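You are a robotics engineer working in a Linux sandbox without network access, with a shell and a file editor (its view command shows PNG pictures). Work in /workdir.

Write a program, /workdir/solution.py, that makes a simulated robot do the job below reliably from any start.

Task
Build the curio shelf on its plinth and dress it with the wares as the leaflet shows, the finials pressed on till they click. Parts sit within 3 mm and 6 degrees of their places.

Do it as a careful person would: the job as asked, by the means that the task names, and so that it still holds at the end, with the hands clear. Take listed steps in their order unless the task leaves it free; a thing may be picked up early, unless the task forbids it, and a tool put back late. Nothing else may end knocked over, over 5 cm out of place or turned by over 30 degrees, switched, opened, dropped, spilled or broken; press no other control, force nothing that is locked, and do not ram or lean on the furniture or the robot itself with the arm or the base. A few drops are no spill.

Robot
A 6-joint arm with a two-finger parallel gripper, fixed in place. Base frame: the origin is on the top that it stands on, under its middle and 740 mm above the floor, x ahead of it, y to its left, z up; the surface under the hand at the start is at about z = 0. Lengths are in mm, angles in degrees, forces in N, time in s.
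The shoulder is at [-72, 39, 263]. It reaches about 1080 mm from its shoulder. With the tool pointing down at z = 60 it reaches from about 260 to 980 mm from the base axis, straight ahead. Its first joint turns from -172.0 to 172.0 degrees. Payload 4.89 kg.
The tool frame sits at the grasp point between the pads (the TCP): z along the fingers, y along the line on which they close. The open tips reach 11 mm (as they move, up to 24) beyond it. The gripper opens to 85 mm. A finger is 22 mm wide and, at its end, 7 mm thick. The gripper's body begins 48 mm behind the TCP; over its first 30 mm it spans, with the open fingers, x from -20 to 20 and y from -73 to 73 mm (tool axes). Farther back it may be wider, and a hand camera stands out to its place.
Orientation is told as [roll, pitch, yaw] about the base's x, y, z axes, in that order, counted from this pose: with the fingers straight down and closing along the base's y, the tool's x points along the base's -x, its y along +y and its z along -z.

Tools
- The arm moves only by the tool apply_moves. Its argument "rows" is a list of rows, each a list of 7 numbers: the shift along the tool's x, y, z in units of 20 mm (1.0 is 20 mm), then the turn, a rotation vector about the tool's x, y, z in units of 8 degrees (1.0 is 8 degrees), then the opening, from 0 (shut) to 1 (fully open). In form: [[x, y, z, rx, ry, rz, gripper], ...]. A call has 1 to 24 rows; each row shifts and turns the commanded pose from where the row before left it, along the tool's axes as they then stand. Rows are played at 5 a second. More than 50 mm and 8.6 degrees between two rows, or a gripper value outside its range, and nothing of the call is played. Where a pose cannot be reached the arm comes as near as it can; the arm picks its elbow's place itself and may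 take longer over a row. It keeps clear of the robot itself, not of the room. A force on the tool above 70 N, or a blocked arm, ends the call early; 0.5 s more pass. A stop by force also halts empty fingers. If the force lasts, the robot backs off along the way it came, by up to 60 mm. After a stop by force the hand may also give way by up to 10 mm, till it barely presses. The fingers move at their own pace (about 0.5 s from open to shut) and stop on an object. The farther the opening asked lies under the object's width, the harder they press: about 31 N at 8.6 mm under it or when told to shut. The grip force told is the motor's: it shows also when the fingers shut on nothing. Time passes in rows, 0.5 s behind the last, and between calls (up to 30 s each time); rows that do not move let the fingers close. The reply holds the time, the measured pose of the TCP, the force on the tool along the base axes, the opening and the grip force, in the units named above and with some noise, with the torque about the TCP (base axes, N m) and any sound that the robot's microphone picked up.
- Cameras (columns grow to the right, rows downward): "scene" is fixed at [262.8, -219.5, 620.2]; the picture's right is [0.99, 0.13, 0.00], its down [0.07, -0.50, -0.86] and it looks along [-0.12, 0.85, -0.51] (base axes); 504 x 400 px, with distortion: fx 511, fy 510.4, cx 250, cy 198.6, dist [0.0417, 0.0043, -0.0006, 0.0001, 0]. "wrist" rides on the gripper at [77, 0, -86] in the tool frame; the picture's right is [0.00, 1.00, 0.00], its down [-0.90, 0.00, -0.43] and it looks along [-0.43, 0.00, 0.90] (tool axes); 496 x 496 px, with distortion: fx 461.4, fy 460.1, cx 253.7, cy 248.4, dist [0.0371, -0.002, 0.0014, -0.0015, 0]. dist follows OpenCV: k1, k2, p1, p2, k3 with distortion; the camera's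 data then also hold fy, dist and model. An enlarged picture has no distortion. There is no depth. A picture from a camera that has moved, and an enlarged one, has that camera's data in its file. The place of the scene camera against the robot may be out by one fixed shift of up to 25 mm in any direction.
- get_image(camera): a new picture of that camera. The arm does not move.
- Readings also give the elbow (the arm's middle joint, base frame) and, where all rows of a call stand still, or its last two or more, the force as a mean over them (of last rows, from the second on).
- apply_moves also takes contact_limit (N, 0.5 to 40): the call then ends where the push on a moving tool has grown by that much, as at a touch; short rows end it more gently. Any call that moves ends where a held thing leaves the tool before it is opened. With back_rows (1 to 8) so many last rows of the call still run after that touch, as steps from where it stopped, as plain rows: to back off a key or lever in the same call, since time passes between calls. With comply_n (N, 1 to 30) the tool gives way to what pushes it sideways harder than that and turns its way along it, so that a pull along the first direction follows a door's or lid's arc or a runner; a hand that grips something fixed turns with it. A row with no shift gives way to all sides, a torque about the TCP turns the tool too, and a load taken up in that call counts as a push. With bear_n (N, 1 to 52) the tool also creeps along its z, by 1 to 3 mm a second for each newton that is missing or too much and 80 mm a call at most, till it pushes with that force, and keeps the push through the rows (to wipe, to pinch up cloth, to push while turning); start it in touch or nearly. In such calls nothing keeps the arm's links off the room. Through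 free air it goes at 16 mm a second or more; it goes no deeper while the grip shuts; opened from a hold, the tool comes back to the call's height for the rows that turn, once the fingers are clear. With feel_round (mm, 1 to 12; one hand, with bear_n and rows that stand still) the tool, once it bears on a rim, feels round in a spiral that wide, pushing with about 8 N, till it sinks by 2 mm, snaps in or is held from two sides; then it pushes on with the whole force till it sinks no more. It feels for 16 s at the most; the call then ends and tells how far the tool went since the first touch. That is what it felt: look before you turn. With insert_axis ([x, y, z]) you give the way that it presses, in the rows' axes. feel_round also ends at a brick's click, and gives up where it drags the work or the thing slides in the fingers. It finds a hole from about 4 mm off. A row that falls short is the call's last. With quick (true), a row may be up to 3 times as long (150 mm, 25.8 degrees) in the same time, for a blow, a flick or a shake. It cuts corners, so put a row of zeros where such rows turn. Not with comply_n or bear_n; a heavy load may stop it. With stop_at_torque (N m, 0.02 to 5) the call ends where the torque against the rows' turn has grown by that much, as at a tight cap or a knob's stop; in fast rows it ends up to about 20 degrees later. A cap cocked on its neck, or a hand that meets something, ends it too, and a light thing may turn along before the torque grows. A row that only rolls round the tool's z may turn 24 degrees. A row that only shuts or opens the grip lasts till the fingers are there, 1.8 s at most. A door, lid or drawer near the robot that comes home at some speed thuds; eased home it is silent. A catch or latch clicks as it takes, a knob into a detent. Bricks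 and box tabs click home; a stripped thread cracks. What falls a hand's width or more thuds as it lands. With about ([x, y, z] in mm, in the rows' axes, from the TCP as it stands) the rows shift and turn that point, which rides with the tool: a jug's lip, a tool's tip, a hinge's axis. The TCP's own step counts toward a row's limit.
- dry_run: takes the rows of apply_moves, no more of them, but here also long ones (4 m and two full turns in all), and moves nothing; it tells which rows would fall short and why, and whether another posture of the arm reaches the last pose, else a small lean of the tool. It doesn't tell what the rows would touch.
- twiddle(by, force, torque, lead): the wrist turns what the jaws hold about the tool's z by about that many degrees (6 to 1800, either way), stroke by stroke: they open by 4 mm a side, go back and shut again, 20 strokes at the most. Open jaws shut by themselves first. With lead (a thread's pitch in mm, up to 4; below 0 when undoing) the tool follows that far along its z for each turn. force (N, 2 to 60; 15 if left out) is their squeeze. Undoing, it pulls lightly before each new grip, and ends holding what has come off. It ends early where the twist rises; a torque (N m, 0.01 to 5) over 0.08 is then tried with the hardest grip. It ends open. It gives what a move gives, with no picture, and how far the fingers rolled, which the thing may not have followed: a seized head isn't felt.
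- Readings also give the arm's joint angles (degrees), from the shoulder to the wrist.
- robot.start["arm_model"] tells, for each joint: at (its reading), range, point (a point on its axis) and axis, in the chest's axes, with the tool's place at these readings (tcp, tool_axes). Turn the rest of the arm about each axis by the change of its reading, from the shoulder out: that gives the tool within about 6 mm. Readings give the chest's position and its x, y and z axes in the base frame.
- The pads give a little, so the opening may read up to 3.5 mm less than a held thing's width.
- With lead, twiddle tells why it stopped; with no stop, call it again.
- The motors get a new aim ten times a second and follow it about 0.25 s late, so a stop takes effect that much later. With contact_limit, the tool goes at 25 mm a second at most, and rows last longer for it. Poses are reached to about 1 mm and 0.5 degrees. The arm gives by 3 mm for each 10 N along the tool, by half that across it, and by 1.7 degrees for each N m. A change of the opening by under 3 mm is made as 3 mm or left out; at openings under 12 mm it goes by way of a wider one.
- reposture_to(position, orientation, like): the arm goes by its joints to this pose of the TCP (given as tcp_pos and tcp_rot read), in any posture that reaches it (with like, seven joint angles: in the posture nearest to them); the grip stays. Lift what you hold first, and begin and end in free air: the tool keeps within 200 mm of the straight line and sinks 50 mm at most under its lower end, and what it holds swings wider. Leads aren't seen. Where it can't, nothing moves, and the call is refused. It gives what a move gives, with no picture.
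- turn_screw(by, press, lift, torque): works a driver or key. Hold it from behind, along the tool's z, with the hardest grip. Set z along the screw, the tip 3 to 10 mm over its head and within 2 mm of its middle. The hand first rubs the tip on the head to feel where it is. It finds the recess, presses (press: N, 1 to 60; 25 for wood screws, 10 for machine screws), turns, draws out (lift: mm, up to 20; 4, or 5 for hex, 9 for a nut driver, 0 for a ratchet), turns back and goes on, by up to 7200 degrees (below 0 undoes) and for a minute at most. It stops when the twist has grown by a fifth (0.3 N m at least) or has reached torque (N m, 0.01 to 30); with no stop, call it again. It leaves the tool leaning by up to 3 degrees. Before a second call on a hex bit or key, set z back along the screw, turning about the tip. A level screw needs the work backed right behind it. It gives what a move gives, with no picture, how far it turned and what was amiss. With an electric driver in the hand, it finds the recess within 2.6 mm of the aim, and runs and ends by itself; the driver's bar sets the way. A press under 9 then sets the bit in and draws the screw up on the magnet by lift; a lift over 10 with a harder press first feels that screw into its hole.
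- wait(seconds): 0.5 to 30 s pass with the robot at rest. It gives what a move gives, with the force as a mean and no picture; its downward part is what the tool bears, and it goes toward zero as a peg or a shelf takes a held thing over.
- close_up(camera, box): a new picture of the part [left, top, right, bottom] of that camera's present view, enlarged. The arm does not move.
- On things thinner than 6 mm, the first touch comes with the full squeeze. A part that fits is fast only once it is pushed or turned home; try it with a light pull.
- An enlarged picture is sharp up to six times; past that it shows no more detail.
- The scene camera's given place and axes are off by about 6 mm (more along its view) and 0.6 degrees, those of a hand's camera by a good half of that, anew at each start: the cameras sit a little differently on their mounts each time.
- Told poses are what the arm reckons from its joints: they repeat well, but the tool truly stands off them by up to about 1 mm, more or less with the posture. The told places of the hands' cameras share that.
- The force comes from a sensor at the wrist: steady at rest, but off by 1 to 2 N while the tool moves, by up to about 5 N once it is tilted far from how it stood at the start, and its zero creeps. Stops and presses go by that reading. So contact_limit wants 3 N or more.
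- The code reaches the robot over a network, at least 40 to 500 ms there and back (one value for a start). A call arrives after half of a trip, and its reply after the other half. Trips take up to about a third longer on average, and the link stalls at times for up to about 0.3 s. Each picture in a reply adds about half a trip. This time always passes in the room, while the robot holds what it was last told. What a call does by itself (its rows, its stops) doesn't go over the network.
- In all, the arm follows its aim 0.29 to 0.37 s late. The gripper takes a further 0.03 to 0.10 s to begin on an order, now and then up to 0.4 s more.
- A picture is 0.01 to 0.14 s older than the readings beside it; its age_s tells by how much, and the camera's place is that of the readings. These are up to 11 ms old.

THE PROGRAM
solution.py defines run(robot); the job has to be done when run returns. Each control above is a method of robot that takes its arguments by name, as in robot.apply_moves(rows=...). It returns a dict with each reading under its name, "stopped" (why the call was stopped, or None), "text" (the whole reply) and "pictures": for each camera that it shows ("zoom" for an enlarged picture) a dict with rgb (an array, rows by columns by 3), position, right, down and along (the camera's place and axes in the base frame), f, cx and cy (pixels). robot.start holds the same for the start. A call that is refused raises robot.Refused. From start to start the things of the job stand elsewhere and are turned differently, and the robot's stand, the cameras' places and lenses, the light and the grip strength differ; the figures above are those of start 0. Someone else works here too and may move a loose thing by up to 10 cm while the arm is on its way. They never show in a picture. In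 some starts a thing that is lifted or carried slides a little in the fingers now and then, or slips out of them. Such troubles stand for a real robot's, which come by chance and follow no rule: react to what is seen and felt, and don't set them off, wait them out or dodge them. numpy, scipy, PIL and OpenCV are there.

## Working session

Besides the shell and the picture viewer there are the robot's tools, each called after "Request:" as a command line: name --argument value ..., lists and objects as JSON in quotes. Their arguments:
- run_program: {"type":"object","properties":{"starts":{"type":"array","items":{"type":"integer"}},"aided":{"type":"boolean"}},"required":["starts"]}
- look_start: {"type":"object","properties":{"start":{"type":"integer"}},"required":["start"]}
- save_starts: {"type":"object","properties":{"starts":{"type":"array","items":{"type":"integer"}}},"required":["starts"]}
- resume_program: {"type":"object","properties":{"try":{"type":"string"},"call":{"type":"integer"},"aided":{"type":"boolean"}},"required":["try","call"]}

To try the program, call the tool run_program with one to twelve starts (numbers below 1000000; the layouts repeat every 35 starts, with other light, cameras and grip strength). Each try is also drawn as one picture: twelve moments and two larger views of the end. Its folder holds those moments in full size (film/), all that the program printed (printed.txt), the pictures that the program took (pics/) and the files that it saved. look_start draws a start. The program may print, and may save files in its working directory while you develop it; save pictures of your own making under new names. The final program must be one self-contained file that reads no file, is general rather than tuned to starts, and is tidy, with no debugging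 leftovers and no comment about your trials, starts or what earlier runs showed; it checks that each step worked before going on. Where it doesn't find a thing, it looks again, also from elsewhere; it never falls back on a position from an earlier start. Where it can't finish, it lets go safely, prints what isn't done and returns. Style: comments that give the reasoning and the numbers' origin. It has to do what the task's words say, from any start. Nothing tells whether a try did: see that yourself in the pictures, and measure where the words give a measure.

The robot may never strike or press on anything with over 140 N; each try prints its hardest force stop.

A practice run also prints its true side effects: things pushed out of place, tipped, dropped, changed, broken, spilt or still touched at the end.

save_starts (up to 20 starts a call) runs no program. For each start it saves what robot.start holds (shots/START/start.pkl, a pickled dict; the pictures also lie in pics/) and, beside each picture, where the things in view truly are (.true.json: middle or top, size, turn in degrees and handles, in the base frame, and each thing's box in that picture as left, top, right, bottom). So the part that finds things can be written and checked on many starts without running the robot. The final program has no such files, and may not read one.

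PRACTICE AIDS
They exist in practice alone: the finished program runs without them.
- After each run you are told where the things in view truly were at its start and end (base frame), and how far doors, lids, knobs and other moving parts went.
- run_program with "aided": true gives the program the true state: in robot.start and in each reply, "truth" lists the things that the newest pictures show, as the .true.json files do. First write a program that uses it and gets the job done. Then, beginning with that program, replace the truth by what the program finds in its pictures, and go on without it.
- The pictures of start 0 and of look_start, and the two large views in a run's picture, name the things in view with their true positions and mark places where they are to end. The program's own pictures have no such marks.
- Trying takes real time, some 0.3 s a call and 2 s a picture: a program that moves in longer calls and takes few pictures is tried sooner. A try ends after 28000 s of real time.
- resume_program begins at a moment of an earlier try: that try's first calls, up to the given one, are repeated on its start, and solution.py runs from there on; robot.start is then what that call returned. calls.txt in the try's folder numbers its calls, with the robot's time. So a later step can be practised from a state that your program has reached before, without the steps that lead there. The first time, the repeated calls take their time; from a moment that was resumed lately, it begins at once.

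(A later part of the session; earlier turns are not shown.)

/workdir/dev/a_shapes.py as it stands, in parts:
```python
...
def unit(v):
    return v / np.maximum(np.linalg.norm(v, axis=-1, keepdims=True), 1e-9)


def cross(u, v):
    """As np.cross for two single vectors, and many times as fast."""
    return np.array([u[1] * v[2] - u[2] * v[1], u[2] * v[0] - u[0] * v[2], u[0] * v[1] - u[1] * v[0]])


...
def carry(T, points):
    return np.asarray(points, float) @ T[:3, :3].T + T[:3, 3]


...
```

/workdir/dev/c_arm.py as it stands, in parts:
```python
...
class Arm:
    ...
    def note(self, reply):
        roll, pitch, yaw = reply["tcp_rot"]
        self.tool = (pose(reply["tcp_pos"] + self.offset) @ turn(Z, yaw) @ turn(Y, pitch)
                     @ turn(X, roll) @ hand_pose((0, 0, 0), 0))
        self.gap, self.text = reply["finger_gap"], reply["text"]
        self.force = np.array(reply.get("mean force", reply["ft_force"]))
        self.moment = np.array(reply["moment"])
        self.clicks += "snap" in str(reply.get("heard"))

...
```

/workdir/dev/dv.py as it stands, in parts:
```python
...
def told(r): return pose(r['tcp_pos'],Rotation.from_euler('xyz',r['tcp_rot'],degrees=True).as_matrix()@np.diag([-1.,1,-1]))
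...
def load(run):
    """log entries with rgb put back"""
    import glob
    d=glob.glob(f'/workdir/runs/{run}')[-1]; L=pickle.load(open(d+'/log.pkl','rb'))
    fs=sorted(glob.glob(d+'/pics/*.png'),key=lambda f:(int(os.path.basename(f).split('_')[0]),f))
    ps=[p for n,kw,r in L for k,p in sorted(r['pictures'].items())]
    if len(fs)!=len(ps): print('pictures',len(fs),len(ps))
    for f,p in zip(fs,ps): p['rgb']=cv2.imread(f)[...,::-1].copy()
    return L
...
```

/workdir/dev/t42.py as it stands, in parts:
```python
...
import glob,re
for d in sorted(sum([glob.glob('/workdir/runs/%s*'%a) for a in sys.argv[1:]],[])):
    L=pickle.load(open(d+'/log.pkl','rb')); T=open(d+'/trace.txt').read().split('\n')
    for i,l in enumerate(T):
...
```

```bash
cd /workdir/dev; cat > t43.py <<'E'
from dv import *
import glob,re
for d in sorted(sum([glob.glob('/workdir/runs/%s*'%a) for a in sys.argv[1:]],[])):
    L=pickle.load(open(d+'/log.pkl','rb')); T=open(d+'/trace.txt').read().split('\n')
    groups=[]; name=''
    for i,l in enumerate(T):
        if '==' in l: name=l.split('==')[1].split('[')[0]
        if ' placed ' in l: placed=l
        if ' press ' in l:
            c=int(l[1:l.index(']')])
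            if groups and groups[-1][1][-1]==c-1: groups[-1][1].append(c)
            else: groups.append((name,[c],placed))
    last=None
    for name,cs,placed in groups:
        if placed==last: continue
        last=placed
        r0=L[cs[0]-1][2]; A=told(r0)
        tips=[np.array([0,s*46.2,11]) for s in (1,-1)]; hi=max(tips,key=lambda t:carry(A,t)[2]); lo=min(tips,key=lambda t:carry(A,t)[2])
        out=unit((carry(A,hi)-carry(A,lo))*(1,1,0)); side=np.cross(Z,out)
        rs=[L[c][2] for c in cs[1:11]]
        print(os.path.basename(d)[4:],name[:6],'click' if 'snap' in str(L[cs[-1]][2].get('heard')) else 'NO   ',' '.join('%2.0f/%.1f/%.1f'%(r['ft_force'][2],carry(A,hi)[2]-3-carry(told(r),hi)[2],carry(A,lo)[2]-3-carry(told(r),lo)[2]) for r in rs[1:]),placed[placed.index(' ['):][:14])
E
python3 t43.py 032 033
```

```text
start10  left  click  4/0.3/0.7  7/0.8/1.6  8/1.5/2.1 10/1.6/2.4 14/1.9/3.0 17/1.9/3.3 20/1.9/3.4 21/1.9/3.8 26/2.4/4.6  [ 0.   -0.25 
start10  right NO     4/-0.1/0.3  6/0.2/1.0  8/0.5/1.6 10/1.7/3.0 12/1.7/3.2 16/1.9/3.6 18/1.8/3.9 21/1.8/4.0 25/2.0/4.5  [ 0.84 -0.36 
start10  right NO     6/-0.4/0.4  7/-0.3/0.6  9/0.2/1.5 12/1.0/2.4 13/1.2/2.9 16/1.2/3.1 20/1.2/3.4 23/1.3/3.5 27/1.2/3.7  [0.49 0.22 0.
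start10  right click  5/-1.3/-0.7  7/-0.8/0.1  9/-0.3/0.8 11/0.2/1.6 13/1.0/2.5 15/1.2/2.9 18/1.2/3.3 22/1.3/3.6 24/1.3/4.0  [ 0.24 -0.06 
start13  left  click  3/0.7/0.9  5/1.0/1.4  8/1.6/2.4 10/2.1/3.2 13/2.4/3.7 16/2.4/3.9 19/2.4/4.1 23/2.5/4.6 25/2.8/5.0  [ 0.2  -0.16 
start13  right NO     4/-0.3/0.6  6/0.0/1.3  8/0.7/2.2 10/1.1/3.0 11/1.8/3.9 13/1.8/4.0 17/1.9/4.4 19/1.9/4.7 23/2.0/5.0  [ 0.82  0.04 
start13  right NO     4/-0.1/0.5  6/0.3/1.2  8/0.7/2.0  9/1.3/2.8 10/1.7/3.4 12/1.9/3.6 16/1.9/4.1 18/2.1/4.4 22/2.1/4.8  [ 0.98 -0.13 
start13  right click  4/-0.2/0.2  6/0.1/0.9  8/0.5/1.6  9/1.0/2.4 11/1.5/3.2 14/1.7/3.6 14/2.1/4.0  [ 0.13 -0.34 
start14  left  click  6/-1.2/-0.4  7/-0.5/0.6  9/-0.4/0.9 12/-0.1/1.4 15/0.2/2.1 16/0.2/2.3 19/0.3/2.6 22/0.3/2.9 24/0.5/3.3  [-0.66 -0.08 
start16  left  click  6/-0.8/-0.2  7/-0.5/0.3 10/0.1/1.0 13/0.3/1.6 17/0.5/2.0 20/0.6/2.5 22/0.6/2.7 25/0.6/2.9 30/0.6/3.2  [ 0.63  0.25 
start16  right NO     5/-1.2/-0.8  7/-1.0/0.1  9/-0.5/0.9  9/-0.3/1.2 12/0.5/2.2 14/0.7/2.6 18/0.6/2.8 20/0.6/3.1 24/0.7/3.3  [ 0.83 -0.28 
start16  right NO     5/-0.6/-0.0  6/-0.5/0.4  8/-0.1/1.2 10/0.5/2.0 12/1.1/3.0 15/1.4/3.3 17/1.4/3.5 21/1.3/3.8 23/1.4/4.1  [ 0.66  0.3  
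start16  right click  5/-0.5/0.1  7/-0.2/0.7  9/0.4/1.7 10/0.8/2.5 12/1.1/3.0 15/1.5/3.7 16/2.1/4.4  [-0.02  0.29 
start3  left  click  4/0.3/0.7  7/0.5/1.3 10/1.1/2.0 11/1.2/2.3 14/2.0/3.4  [ 0.34  0.24 
start3  right NO     5/-0.5/0.3  6/-0.4/0.5  8/0.6/2.0  8/1.0/2.4 12/1.3/3.0 14/1.4/3.3 17/1.4/3.7 20/1.1/3.6 22/1.2/3.7  [ 0.68  0.38 
start3  right NO     4/-0.6/-0.0  5/-0.3/0.6  7/0.0/1.3  9/0.6/2.1 12/0.7/2.6 12/1.0/3.1 16/1.6/3.8 19/1.6/4.1 22/1.6/4.4  [ 0.22  0.   
start3  right click  2/-0.0/0.4  4/0.3/0.9  7/0.6/1.5  8/1.2/2.3 10/1.8/3.2 13/1.9/3.6 14/1.9/3.8 18/2.0/4.1 20/2.0/4.2  [-0.13  0.07 
start7  left  click  4/0.0/0.3  7/0.4/1.0  9/1.0/1.9 11/1.2/2.3 16/1.4/2.8 18/1.4/3.1 21/1.4/3.3 26/1.4/3.7 28/1.5/4.0  [ 0.09 -0.44 
start7  right NO     4/-1.1/-0.5  8/-0.4/0.7  9/-0.1/1.2  9/0.9/2.3 12/1.2/2.9 15/1.2/3.1 16/1.1/3.3 20/1.2/3.7 22/1.4/3.9  [ 1.   -0.22 
start7  right NO     5/-1.0/-0.4  7/-0.6/0.3 10/-0.4/0.9 10/0.4/1.8 12/1.1/3.0 14/1.1/3.2 16/1.1/3.3 20/1.2/3.7 22/1.0/3.8  [ 0.65 -0.22 
start7  right NO     5/-1.1/-0.5  7/-0.8/0.1  9/-0.1/1.2 10/0.7/2.1 12/1.2/2.9 15/1.2/3.3 17/1.2/3.4 21/1.3/3.8 23/1.3/4.0  [ 0.38  0.22 
start7  right click  5/-0.8/-0.2  7/-0.6/0.3  9/-0.3/1.0 10/0.5/2.0 12/1.1/3.0 14/1.1/3.2 16/1.2/3.4 18/1.3/3.6 22/1.3/4.0  [ 0.08  0.21 
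start11  left  click  4/-0.3/0.1  7/-0.0/0.8  9/0.4/1.5 11/0.6/1.7 16/1.0/2.5 18/1.1/2.8 20/1.5/3.4  [ 0.05  0.22 
start11  right click  6/-0.6/0.2  7/-0.3/0.5  9/0.0/1.3 11/0.8/2.3 12/1.0/2.5 14/1.5/3.4  [-0.13  0.1  
start12  left  click  2/0.3/0.6  5/0.6/1.0  7/0.7/1.5 10/1.6/2.7 13/1.8/3.1 15/2.0/3.4 20/2.0/3.9 23/2.1/4.0 25/2.0/4.1  [ 0.38 -0.17 
start12  right NO     4/-0.0/0.6  6/0.3/1.2  8/0.5/1.8 10/1.2/2.7 10/1.9/3.6 11/2.0/3.9 14/2.3/4.6 17/2.4/4.9 18/2.4/5.1  [-0.07  0.22 
start12  right NO     4/-0.0/0.4  6/0.3/1.1  8/0.8/1.9  9/1.5/2.9  9/2.0/3.5 11/2.0/3.9 15/2.0/4.2 17/2.1/4.4 20/2.1/4.6  [ 0.49  0.17 
start12  right NO     4/-0.2/0.4  6/-0.3/0.6  8/0.0/1.3  9/1.0/2.4 10/1.6/3.1 11/1.7/3.6 15/1.7/3.9 17/1.7/4.0 19/1.7/4.4  [ 0.31 -0.26 
start12  right click  5/-0.3/0.5  6/-0.2/0.7  9/-0.1/1.2 10/1.1/2.6 12/1.4/3.1 14/1.5/3.6 16/1.8/4.0  [ 0.91  0.44 
start15  left  click  4/-0.4/0.0  7/-0.0/0.8  9/0.7/1.6 10/0.8/1.9 16/1.0/2.4 18/1.0/2.7 20/1.0/2.9 26/1.1/3.3 28/1.5/4.0  [ 0.33  0.16 
start15  right click  3/0.2/0.6  5/0.4/1.2  7/0.7/1.8  9/1.2/2.7 10/2.0/3.7 12/2.1/4.0 15/2.6/4.8  [-0.04  0.06 
start8  left  click  4/-0.4/0.0  6/-0.1/0.7  8/0.6/1.5 11/0.9/2.0 14/1.0/2.4 17/1.0/2.5 22/1.0/2.9 24/1.4/3.6  [-0.26  0.01 
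start8  right NO     3/-0.9/-0.3  4/-0.6/0.3  6/-0.3/1.0  8/0.4/1.8 10/0.7/2.4 13/0.9/3.0 15/1.1/3.4 16/1.1/3.6 20/1.1/3.9  [ 0.2   0.25 
start8  right NO     2/-0.1/0.3  4/0.1/0.9  6/0.4/1.5  7/0.7/2.1  8/1.4/3.1 12/1.7/3.8 14/1.8/4.0 16/2.0/4.3 20/1.9/4.7  [-0.03 -0.23 
start8  right click  2/0.2/0.6  4/0.4/1.2  5/0.6/1.7  6/0.9/2.4  8/1.7/3.4 12/1.9/3.8 14/1.9/4.1 16/2.2/4.7 18/2.2/4.9  [-0.13 -0.02 
start9  left  click  6/-0.1/0.1  7/0.1/0.4 10/1.1/1.5 12/1.4/2.0 15/1.3/2.1 17/1.4/2.5 21/1.9/3.3  [ 0.11  0.14 
start9  right NO     3/-1.0/-0.6  4/-0.7/0.1  6/-0.5/0.8  7/0.2/1.6  9/0.8/2.5 12/0.8/2.7 14/0.8/2.9 15/0.8/3.1 19/1.0/3.7  [ 0.07 -0.38 
start9  right NO     3/-0.3/0.3  4/-0.1/0.8  6/0.2/1.5  8/0.6/2.1  9/1.3/3.0 11/1.4/3.5 14/1.6/3.9 15/1.6/4.1 18/1.6/4.3  [ 0.25 -0.35 
start9  right NO     3/-0.8/-0.2  4/-0.4/0.5  6/-0.1/1.2  8/0.1/1.6  9/0.9/2.6 12/1.1/3.2 14/1.2/3.4 16/1.2/3.7 18/1.2/3.9  [-0.05  0.03 
start9  right NO     4/-0.8/-0.0  5/-0.7/0.4  7/-0.4/1.0  8/0.6/2.1 10/0.8/2.5 11/0.8/2.9 13/0.9/3.1 17/0.8/3.5 20/0.8/3.8  [ 1.13  0.02 
start9  right click  3/-1.1/-0.5  5/-0.9/0.2  6/-0.7/0.6  8/0.4/1.9 10/0.8/2.5 11/0.7/2.8 14/0.9/3.1 17/1.4/3.9  [ 1.25  0.05 
```

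```bash
cd /workdir/dev; wc -l a_shapes.py b_vision.py c_arm.py d_world.py e_job.py wrap.py; cat build.sh; cat a_shapes.py
```

```text
   331 a_shapes.py
   436 b_vision.py
   271 c_arm.py
   395 d_world.py
   637 e_job.py
    60 wrap.py
  2130 total
#!/bin/bash
# build.sh file... : dev build with the logging wrapper
cd /workdir/dev; cat a_shapes.py b_vision.py c_arm.py "$@" wrap.py > ../solution.py; python3 -m py_compile ../solution.py
"""Builds the curio shelf on its plinth and dresses it, in the order of the leaflet.

The hand camera finds every part by fitting a model of its edges to pictures: on the table, in
the fingers and in its place. Lengths are in mm, angles in degrees, forces in N.
"""
import contextlib
import functools
import itertools
from collections import namedtuple

import cv2
import numpy as np
from numpy.linalg import inv as inverse
from scipy.linalg import eigh
from scipy.ndimage import distance_transform_edt
from scipy.spatial import ConvexHull
from scipy.spatial.distance import cdist
from scipy.spatial.transform import Rotation

# ------------------------------------------------------------------------------------------------
# Poses (4 x 4 matrices)
# ------------------------------------------------------------------------------------------------

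X, Y, Z = np.eye(3)


def unit(v):
    return v / np.maximum(np.linalg.norm(v, axis=-1, keepdims=True), 1e-9)


def cross(u, v):
    """As np.cross for two single vectors, and many times as fast."""
    return np.array([u[1] * v[2] - u[2] * v[1], u[2] * v[0] - u[0] * v[2], u[0] * v[1] - u[1] * v[0]])


def pose(position=(0, 0, 0), axes=np.eye(3)):
    T = np.eye(4)
    T[:3, :3], T[:3, 3] = axes, position
    return T


def shift(x, y, z):
    return pose((x, y, z))


def turn(axis, degrees=1.0):
    """A turn about the origin by the rotation vector axis * degrees."""
    return pose(axes=cv2.Rodrigues(np.radians(np.asarray(axis, float) * degrees))[0])


def carry(T, points):
    return np.asarray(points, float) @ T[:3, :3].T + T[:3, 3]


def turn_vector(T):
    return Rotation.from_matrix(T[:3, :3]).as_rotvec(degrees=True)


def nudged(T, change):
    """T shifted by change[:3] and turned by change[3:], both along its own axes."""
    return T @ shift(*change[:3]) @ turn(change[3:])


def difference(A, B):
    """The change with which nudged(A, change) is B."""
    D = inverse(A) @ B
    return np.r_[D[:3, 3], turn_vector(D)]


def heading(v):
    return np.degrees(np.arctan2(v[1], v[0]))


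def flat(T, z=0.0):
    """T set level, at height z."""
    return shift(T[0, 3], T[1, 3], z) @ turn(Z, heading(T[:3, 0]))


def angle_between(u, v):
    return np.degrees(np.arccos(np.clip(unit(u) @ unit(v), -1, 1)))


def apart(A, B):
    return np.linalg.norm(A[:3, 3] - B[:3, 3])


# ------------------------------------------------------------------------------------------------
# Shapes of the parts (sizes measured in close pictures of the kit)
# ------------------------------------------------------------------------------------------------

SMOOTH, CREASE, RIM = 0, 1, 2       # an edge shows only in outline / always / as the rim of a hole


def block(xs, ys, zs):
    return np.array(list(itertools.product(xs, ys, zs)), float)


def ring(radius, z, count=32):
    a = np.arange(count) * 2 * np.pi / count
    return np.column_stack([radius * np.cos(a), radius * np.sin(a), np.full(count, float(z))])


def turned(*profile):
    """A convex solid of revolution about z, from (radius, z) pairs."""
    return np.vstack([ring(r, z) for r, z in profile])


def tube(*stations):
    """A chain of convex pieces along (x, z, radius) stations in the plane y = 0."""
    S = np.array(stations, float)
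    along = unit(np.gradient(S[:, :2], axis=0))
    rings = [np.array([x, 0, z]) + ring(r, 0, 12)[:, :2] @ np.array([[-dz, 0, dx], [0, 1, 0]])
             for (x, z, r), (dx, dz) in zip(S, along)]
    return [np.vstack(pair) for pair in zip(rings, rings[1:])]


def surface_points(solid, spacing):
    """Points all over a convex solid's faces, about spacing mm apart."""
    points = [solid]
    for a, b, c in solid[ConvexHull(solid).simplices]:
        count = int(max(map(np.linalg.norm, (b - a, c - a, c - b))) * 1.5 / spacing) + 2
        s, t = np.mgrid[0:1:count * 1j, 0:1:count * 1j].reshape(2, -1, 1)
        points.append((a + s * (b - a) + t * (c - a))[(s + t)[:, 0] < 1.001])
    points = np.vstack(points)
    return points[np.unique((points / spacing).round(), axis=0, return_index=True)[1]]


class Shape:
    """A union of convex solids, with the rims of its holes given as (polygon, face normal).

    It keeps points along all edges, about 3 mm apart, which are what is fitted to pictures.
    """

    def __init__(self, colour, solids, rims=()):
        self.colour, self.solids, self.rims = colour, solids, list(rims)
        self.round = all(np.allclose(s.mean(0)[:2], 0) and len(s) % 32 == 0 for s in solids)
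        hulls = [ConvexHull(s) for s in solids]
        self.planes = [np.unique(h.equations.round(5), axis=0) for h in hulls]
        self.corners = np.vstack(solids)
        self.low, self.high = self.corners.min(0), self.corners.max(0)
        self.middle = (self.low + self.high) / 2
        self.radius = np.linalg.norm(self.corners - self.middle, axis=1).max()

        rows = []
        for index, hull in enumerate(hulls):
            own = np.vstack([self._edge_points(*edge) for edge in self._hull_edges(hull)])
            others = self.planes[:index] + self.planes[index + 1:]
            rows.append(own[self.depth(own[:, :3], others) < -0.05])    # seams are no edges
        for polygon, normal in self.rims:
            for a, b in zip(polygon, np.roll(polygon, -1, axis=0)):
                away = unit((a + b) / 2 - polygon.mean(0))
                rows.append(self._edge_points(a, b, normal, normal, away, RIM))
        rows = np.vstack(rows)
        self.point, self.step, self.face1, self.face2, self.inward = np.split(rows[:, :15], 5, 1)
        self.kind = rows[:, 15].astype(int)

        # Points well inside, for colour checks.
        inside = np.random.default_rng(0).uniform(self.low, self.high, (4000, 3))
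        self.core = inside[self.depth(inside) > 1.5][:150]

    def skin(self):
        return np.vstack([surface_points(solid, 8) for solid in self.solids])

    @staticmethod
    def _hull_edges(hull):
        for i, (corners, neighbours) in enumerate(zip(hull.simplices, hull.neighbors)):
            for opposite, j in enumerate(neighbours):
                n1, n2 = hull.equations[i, :3], hull.equations[j, :3]
                if i < j and n1 @ n2 < 0.9999:
                    a, b = hull.points[np.delete(corners, opposite)]
                    # Faces under 55 degrees apart (chamfers) are shaded too much alike to show.
                    yield a, b, n1, n2, -unit(n1 + n2), CREASE if n1 @ n2 < 0.57 else SMOOTH

    @staticmethod
    def _edge_points(a, b, face1, face2, inward, kind):
        count = max(1, round(np.linalg.norm(b - a) / 3))
        points = a + (np.arange(count)[:, None] + 0.5) / count * (b - a)
        rest = np.r_[(b - a) / count, face1, face2, inward, kind]
        return np.column_stack([points, np.tile(rest, (count, 1))])

    def depth(self, points, planes=None):
        """How far points lie inside the shape; negative outside."""
        depth = np.full(len(points), -np.inf)
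        for p in self.planes if planes is None else planes:
            depth = np.maximum(depth, -(p[:, :3] @ points.T + p[:, 3:]).max(0))
        return depth

    def hides(self, points, eye, grow):
        """Which points the shape, grown by so many mm, hides from the eye."""
        hidden = np.zeros(len(points), bool)
        rays = eye - points
        t = np.clip(((self.middle - points) * rays).sum(1) / (rays ** 2).sum(1), 0, 1)
        near = np.linalg.norm(points + t[:, None] * rays - self.middle, axis=1) < self.radius + 5
        if near.any():
            for p in self.planes:
                height = points[near] @ p[:, :3].T + p[:, 3] - grow
                rate = rays[near] @ p[:, :3].T
                t = -height / np.where(np.abs(rate) < 1e-9, 1e-9, rate)
                enters = np.where(rate < -1e-9, t, 0).max(1)
                leaves = np.where(rate >= -1e-9, t, 1).min(1)
                hidden[near] |= np.maximum(enters, 0) < np.minimum(leaves, 1)
        return hidden


def joined(pieces):
    """One wooden shape from (shape, pose) pairs."""
    return Shape("wood", [carry(T, solid) for shape, T in pieces for solid in shape.solids],
                 [(carry(T, rim), T[:3, :3] @ normal)
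                  for shape, T in pieces for rim, normal in shape.rims])


def slot(x, z, normal=Z):
    """The rim of an 8.8 x 28.8 mm slot: 0.4 mm of play round a tenon."""
    corners = [(-4.4, -14.4), (4.4, -14.4), (4.4, 14.4), (-4.4, 14.4)]
    return np.array([(x + dx, y, z) for dx, y in corners]), normal


def recess(x, z, radius):
    return ring(radius, z) + x * X, Z


def upright(height, windows, radius):
    """Origin in the middle of the lower shoulder; a chamfered 9 mm tenon at either end."""
    def tenon(shoulder, way):
        return np.vstack([block((-4, 4), (-14, 14), (shoulder, shoulder + 7.5 * way)),
                          block((-2.5, 2.5), (-12.5, 12.5), (shoulder + 9 * way,))])
    rims = [(ring(radius, 0)[:, [2, 0, 1]] + (5 * side, 0, z), side * X)
            for z in windows for side in (-1, 1)]
    body = block((-5, 5), (-29, 29), (0, height))
    return Shape("wood", [body, tenon(0, -1), tenon(height, 1)], rims)


def board(length, slots, recess_x, recess_radius=17, extras=()):
    """Origin in the middle of the underside."""
    rims = [slot(x, 10) for x in slots] + [slot(x, 0, -Z) for x in slots]
    body = block((-length / 2, length / 2), (-29, 29), (0, 10))
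    return Shape("wood", [body, *extras], rims + [recess(recess_x, 10, recess_radius)])


def cup(colour):
    bowl = turned((13, 0), (17.5, 4), (20.5, 9), (22, 15), (22.4, 24))
    lip = turned((22.4, 23.5), (24, 25.8), (23.6, 27.3), (22.5, 28))
    return Shape(colour, [bowl, lip], [(ring(20.8, 28), Z)])


PIN_X = 90              # the top board's pins for the finials
PIN_HEIGHT = 8
RECESS_DEPTH = 2.5
LID_SEAT = 40.5           # the lid's foot above the teapot's
PLINTH = Shape("wood", [block((-145, 145), (-42, 42), (1.3, 22))],
               [slot(x, 22) for x in (-120, 0, 120)] + [recess(x, 22, 17) for x in (-60, 62)])
NAME_PLATE = block(np.arange(-18, 19, 4), (-42,), (8, 11, 14))      # on the front, at -y
SHORT, MEDIUM = upright(40, [20], 12), upright(60, [30], 18.5)
TALL, TALLEST = upright(90, [25, 65], 16), upright(110, [30.7, 79.3], 16.2)
LONG_BOARD = board(180, (-72, -44, 48, 72), 4)
SHORT_BOARD = board(130, (-49, -21, 47), 15)
TOP_BOARD = board(224, (-72, 72), 0, 22.5, [solid * (side, 1, 1) for side in (-1, 1) for solid in (
    np.vstack([block((102.5, 112), (-29, 29), (10,)), block((109, 112), (-29, 29), (18,))]),
    turned((3, 10), (3, 9 + PIN_HEIGHT), (2, 10 + PIN_HEIGHT)) + PIN_X * X)])
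RED_CUP, WHITE_CUP, BLUE_CUP = cup("red"), cup("white"), cup("blue")
VASE = Shape("celadon", [
    turned((13.2, 0), (20.2, 25), (24, 48.4), (21.6, 56), (18.2, 63), (9.3, 68)),
    turned((8.7, 66), (8.7, 76.5)), turned((8.7, 76.5), (11.8, 81))])
TEAPOT = Shape("wood", [
    turned((19.8, 0), (26.3, 6), (30.7, 15), (31.9, 23), (30.7, 32), (27, 41), (21.6, 46.5)),
    *tube((-26.6, 38.7, 5.5), (-36, 43, 4.8), (-43.7, 41.3, 4.3), (-47.7, 33.6, 4),
          (-46.6, 24.2, 3.9), (-40.6, 16.5, 4), (-30.2, 13.1, 5.2)),
    *tube((26.4, 26.8, 13.7), (27.9, 33.3, 11.5), (31.7, 41.4, 7), (35.6, 47.5, 3.6))],
    [(ring(15, 46.5), Z), (ring(17.7, 48.6), Z)])
LID = Shape("wood", [
    turned((13.6, 0), (13.6, 6)), turned((16.7, 6), (17.2, 7.5), (16.7, 9.2), (10, 12), (3, 14)),
    turned((2.7, 14), (4.4, 18), (4.9, 21), (4.2, 25), (1.5, 27))])
FINIAL = Shape("brass", [
    turned((7.5, 0), (7.5, 9), (4.8, 11.7)),
    turned((4.8, 11.7), (7.3, 15.8), (7.5, 18), (4.1, 22), (1, 23))],
    [(ring(3.2, 0), -Z)])
LEAFLET = Shape("print", [np.vstack([block((-210, 210), (0, 183), (0,)),      # it leans back
                                     block((-210, 210), (143,), (270,))])])
LEAFLET_FOOT = Shape("print", [block((-210, 210), (0, 40), (0, 4))])

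# The rack holds the uprights 32 mm apart, in this order, with their shoulders 18 mm up.
RACK_ORDER = (TALLEST, TALL, MEDIUM, SHORT, MEDIUM, SHORT)
RACK_PLACES = [shift(32 * i - 80, 0, 18) for i in range(6)]
RACK = Shape("wood", [block((-96, 96), (-33, 33), (0, 18))])
FULL_RACK = joined(list(zip(RACK_ORDER, RACK_PLACES)))



BOARDS = (LONG_BOARD, SHORT_BOARD, TOP_BOARD)
UPRIGHTS = (SHORT, MEDIUM, TALL, TALLEST)
CUPS = (RED_CUP, WHITE_CUP, BLUE_CUP)


def resting(shape, axis, degrees):
    """The pose of a shape that is tipped over so far and lies on the table, its middle at the origin."""
    T = turn(axis, degrees) @ shift(*-shape.middle)
    return shift(0, 0, -carry(T, shape.corners)[:, 2].min()) @ T


def rests(shape):
    """The ways a part can lie on the table, the usual one first."""
    if shape in UPRIGHTS:
        return [resting(shape, Y, 90)]
    if shape is FINIAL:
        return [resting(shape, Y, 90), np.eye(4)]
    return [np.eye(4)]


def is_upright(T):
    return T[2, 2] > 0.95


def is_spun(shape, T):
    """Whether the shape at pose T looks the same however it is turned about the vertical."""
    return shape.round and abs(T[2, 2]) > 0.95


def like_poses(shape, T):
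    """The poses in which the shape looks just as it does at T."""
    step = 20 if shape.round else 180 if shape in UPRIGHTS or shape is TOP_BOARD else 360
    return [T @ turn(Z, yaw) for yaw in range(0, 360, step)]


def nearest_like(shape, T, near):
    """Of the poses in which the shape looks as it does at T, the one turned least from near."""
    if shape.round:
        axis = unit(cross(near[:3, 2], T[:3, 2]))
        return pose(T[:3, 3], (turn(axis, angle_between(near[:3, 2], T[:3, 2])) @ near)[:3, :3])
    return min(like_poses(shape, T), key=lambda U: np.linalg.norm(difference(near, U)[3:]))
```

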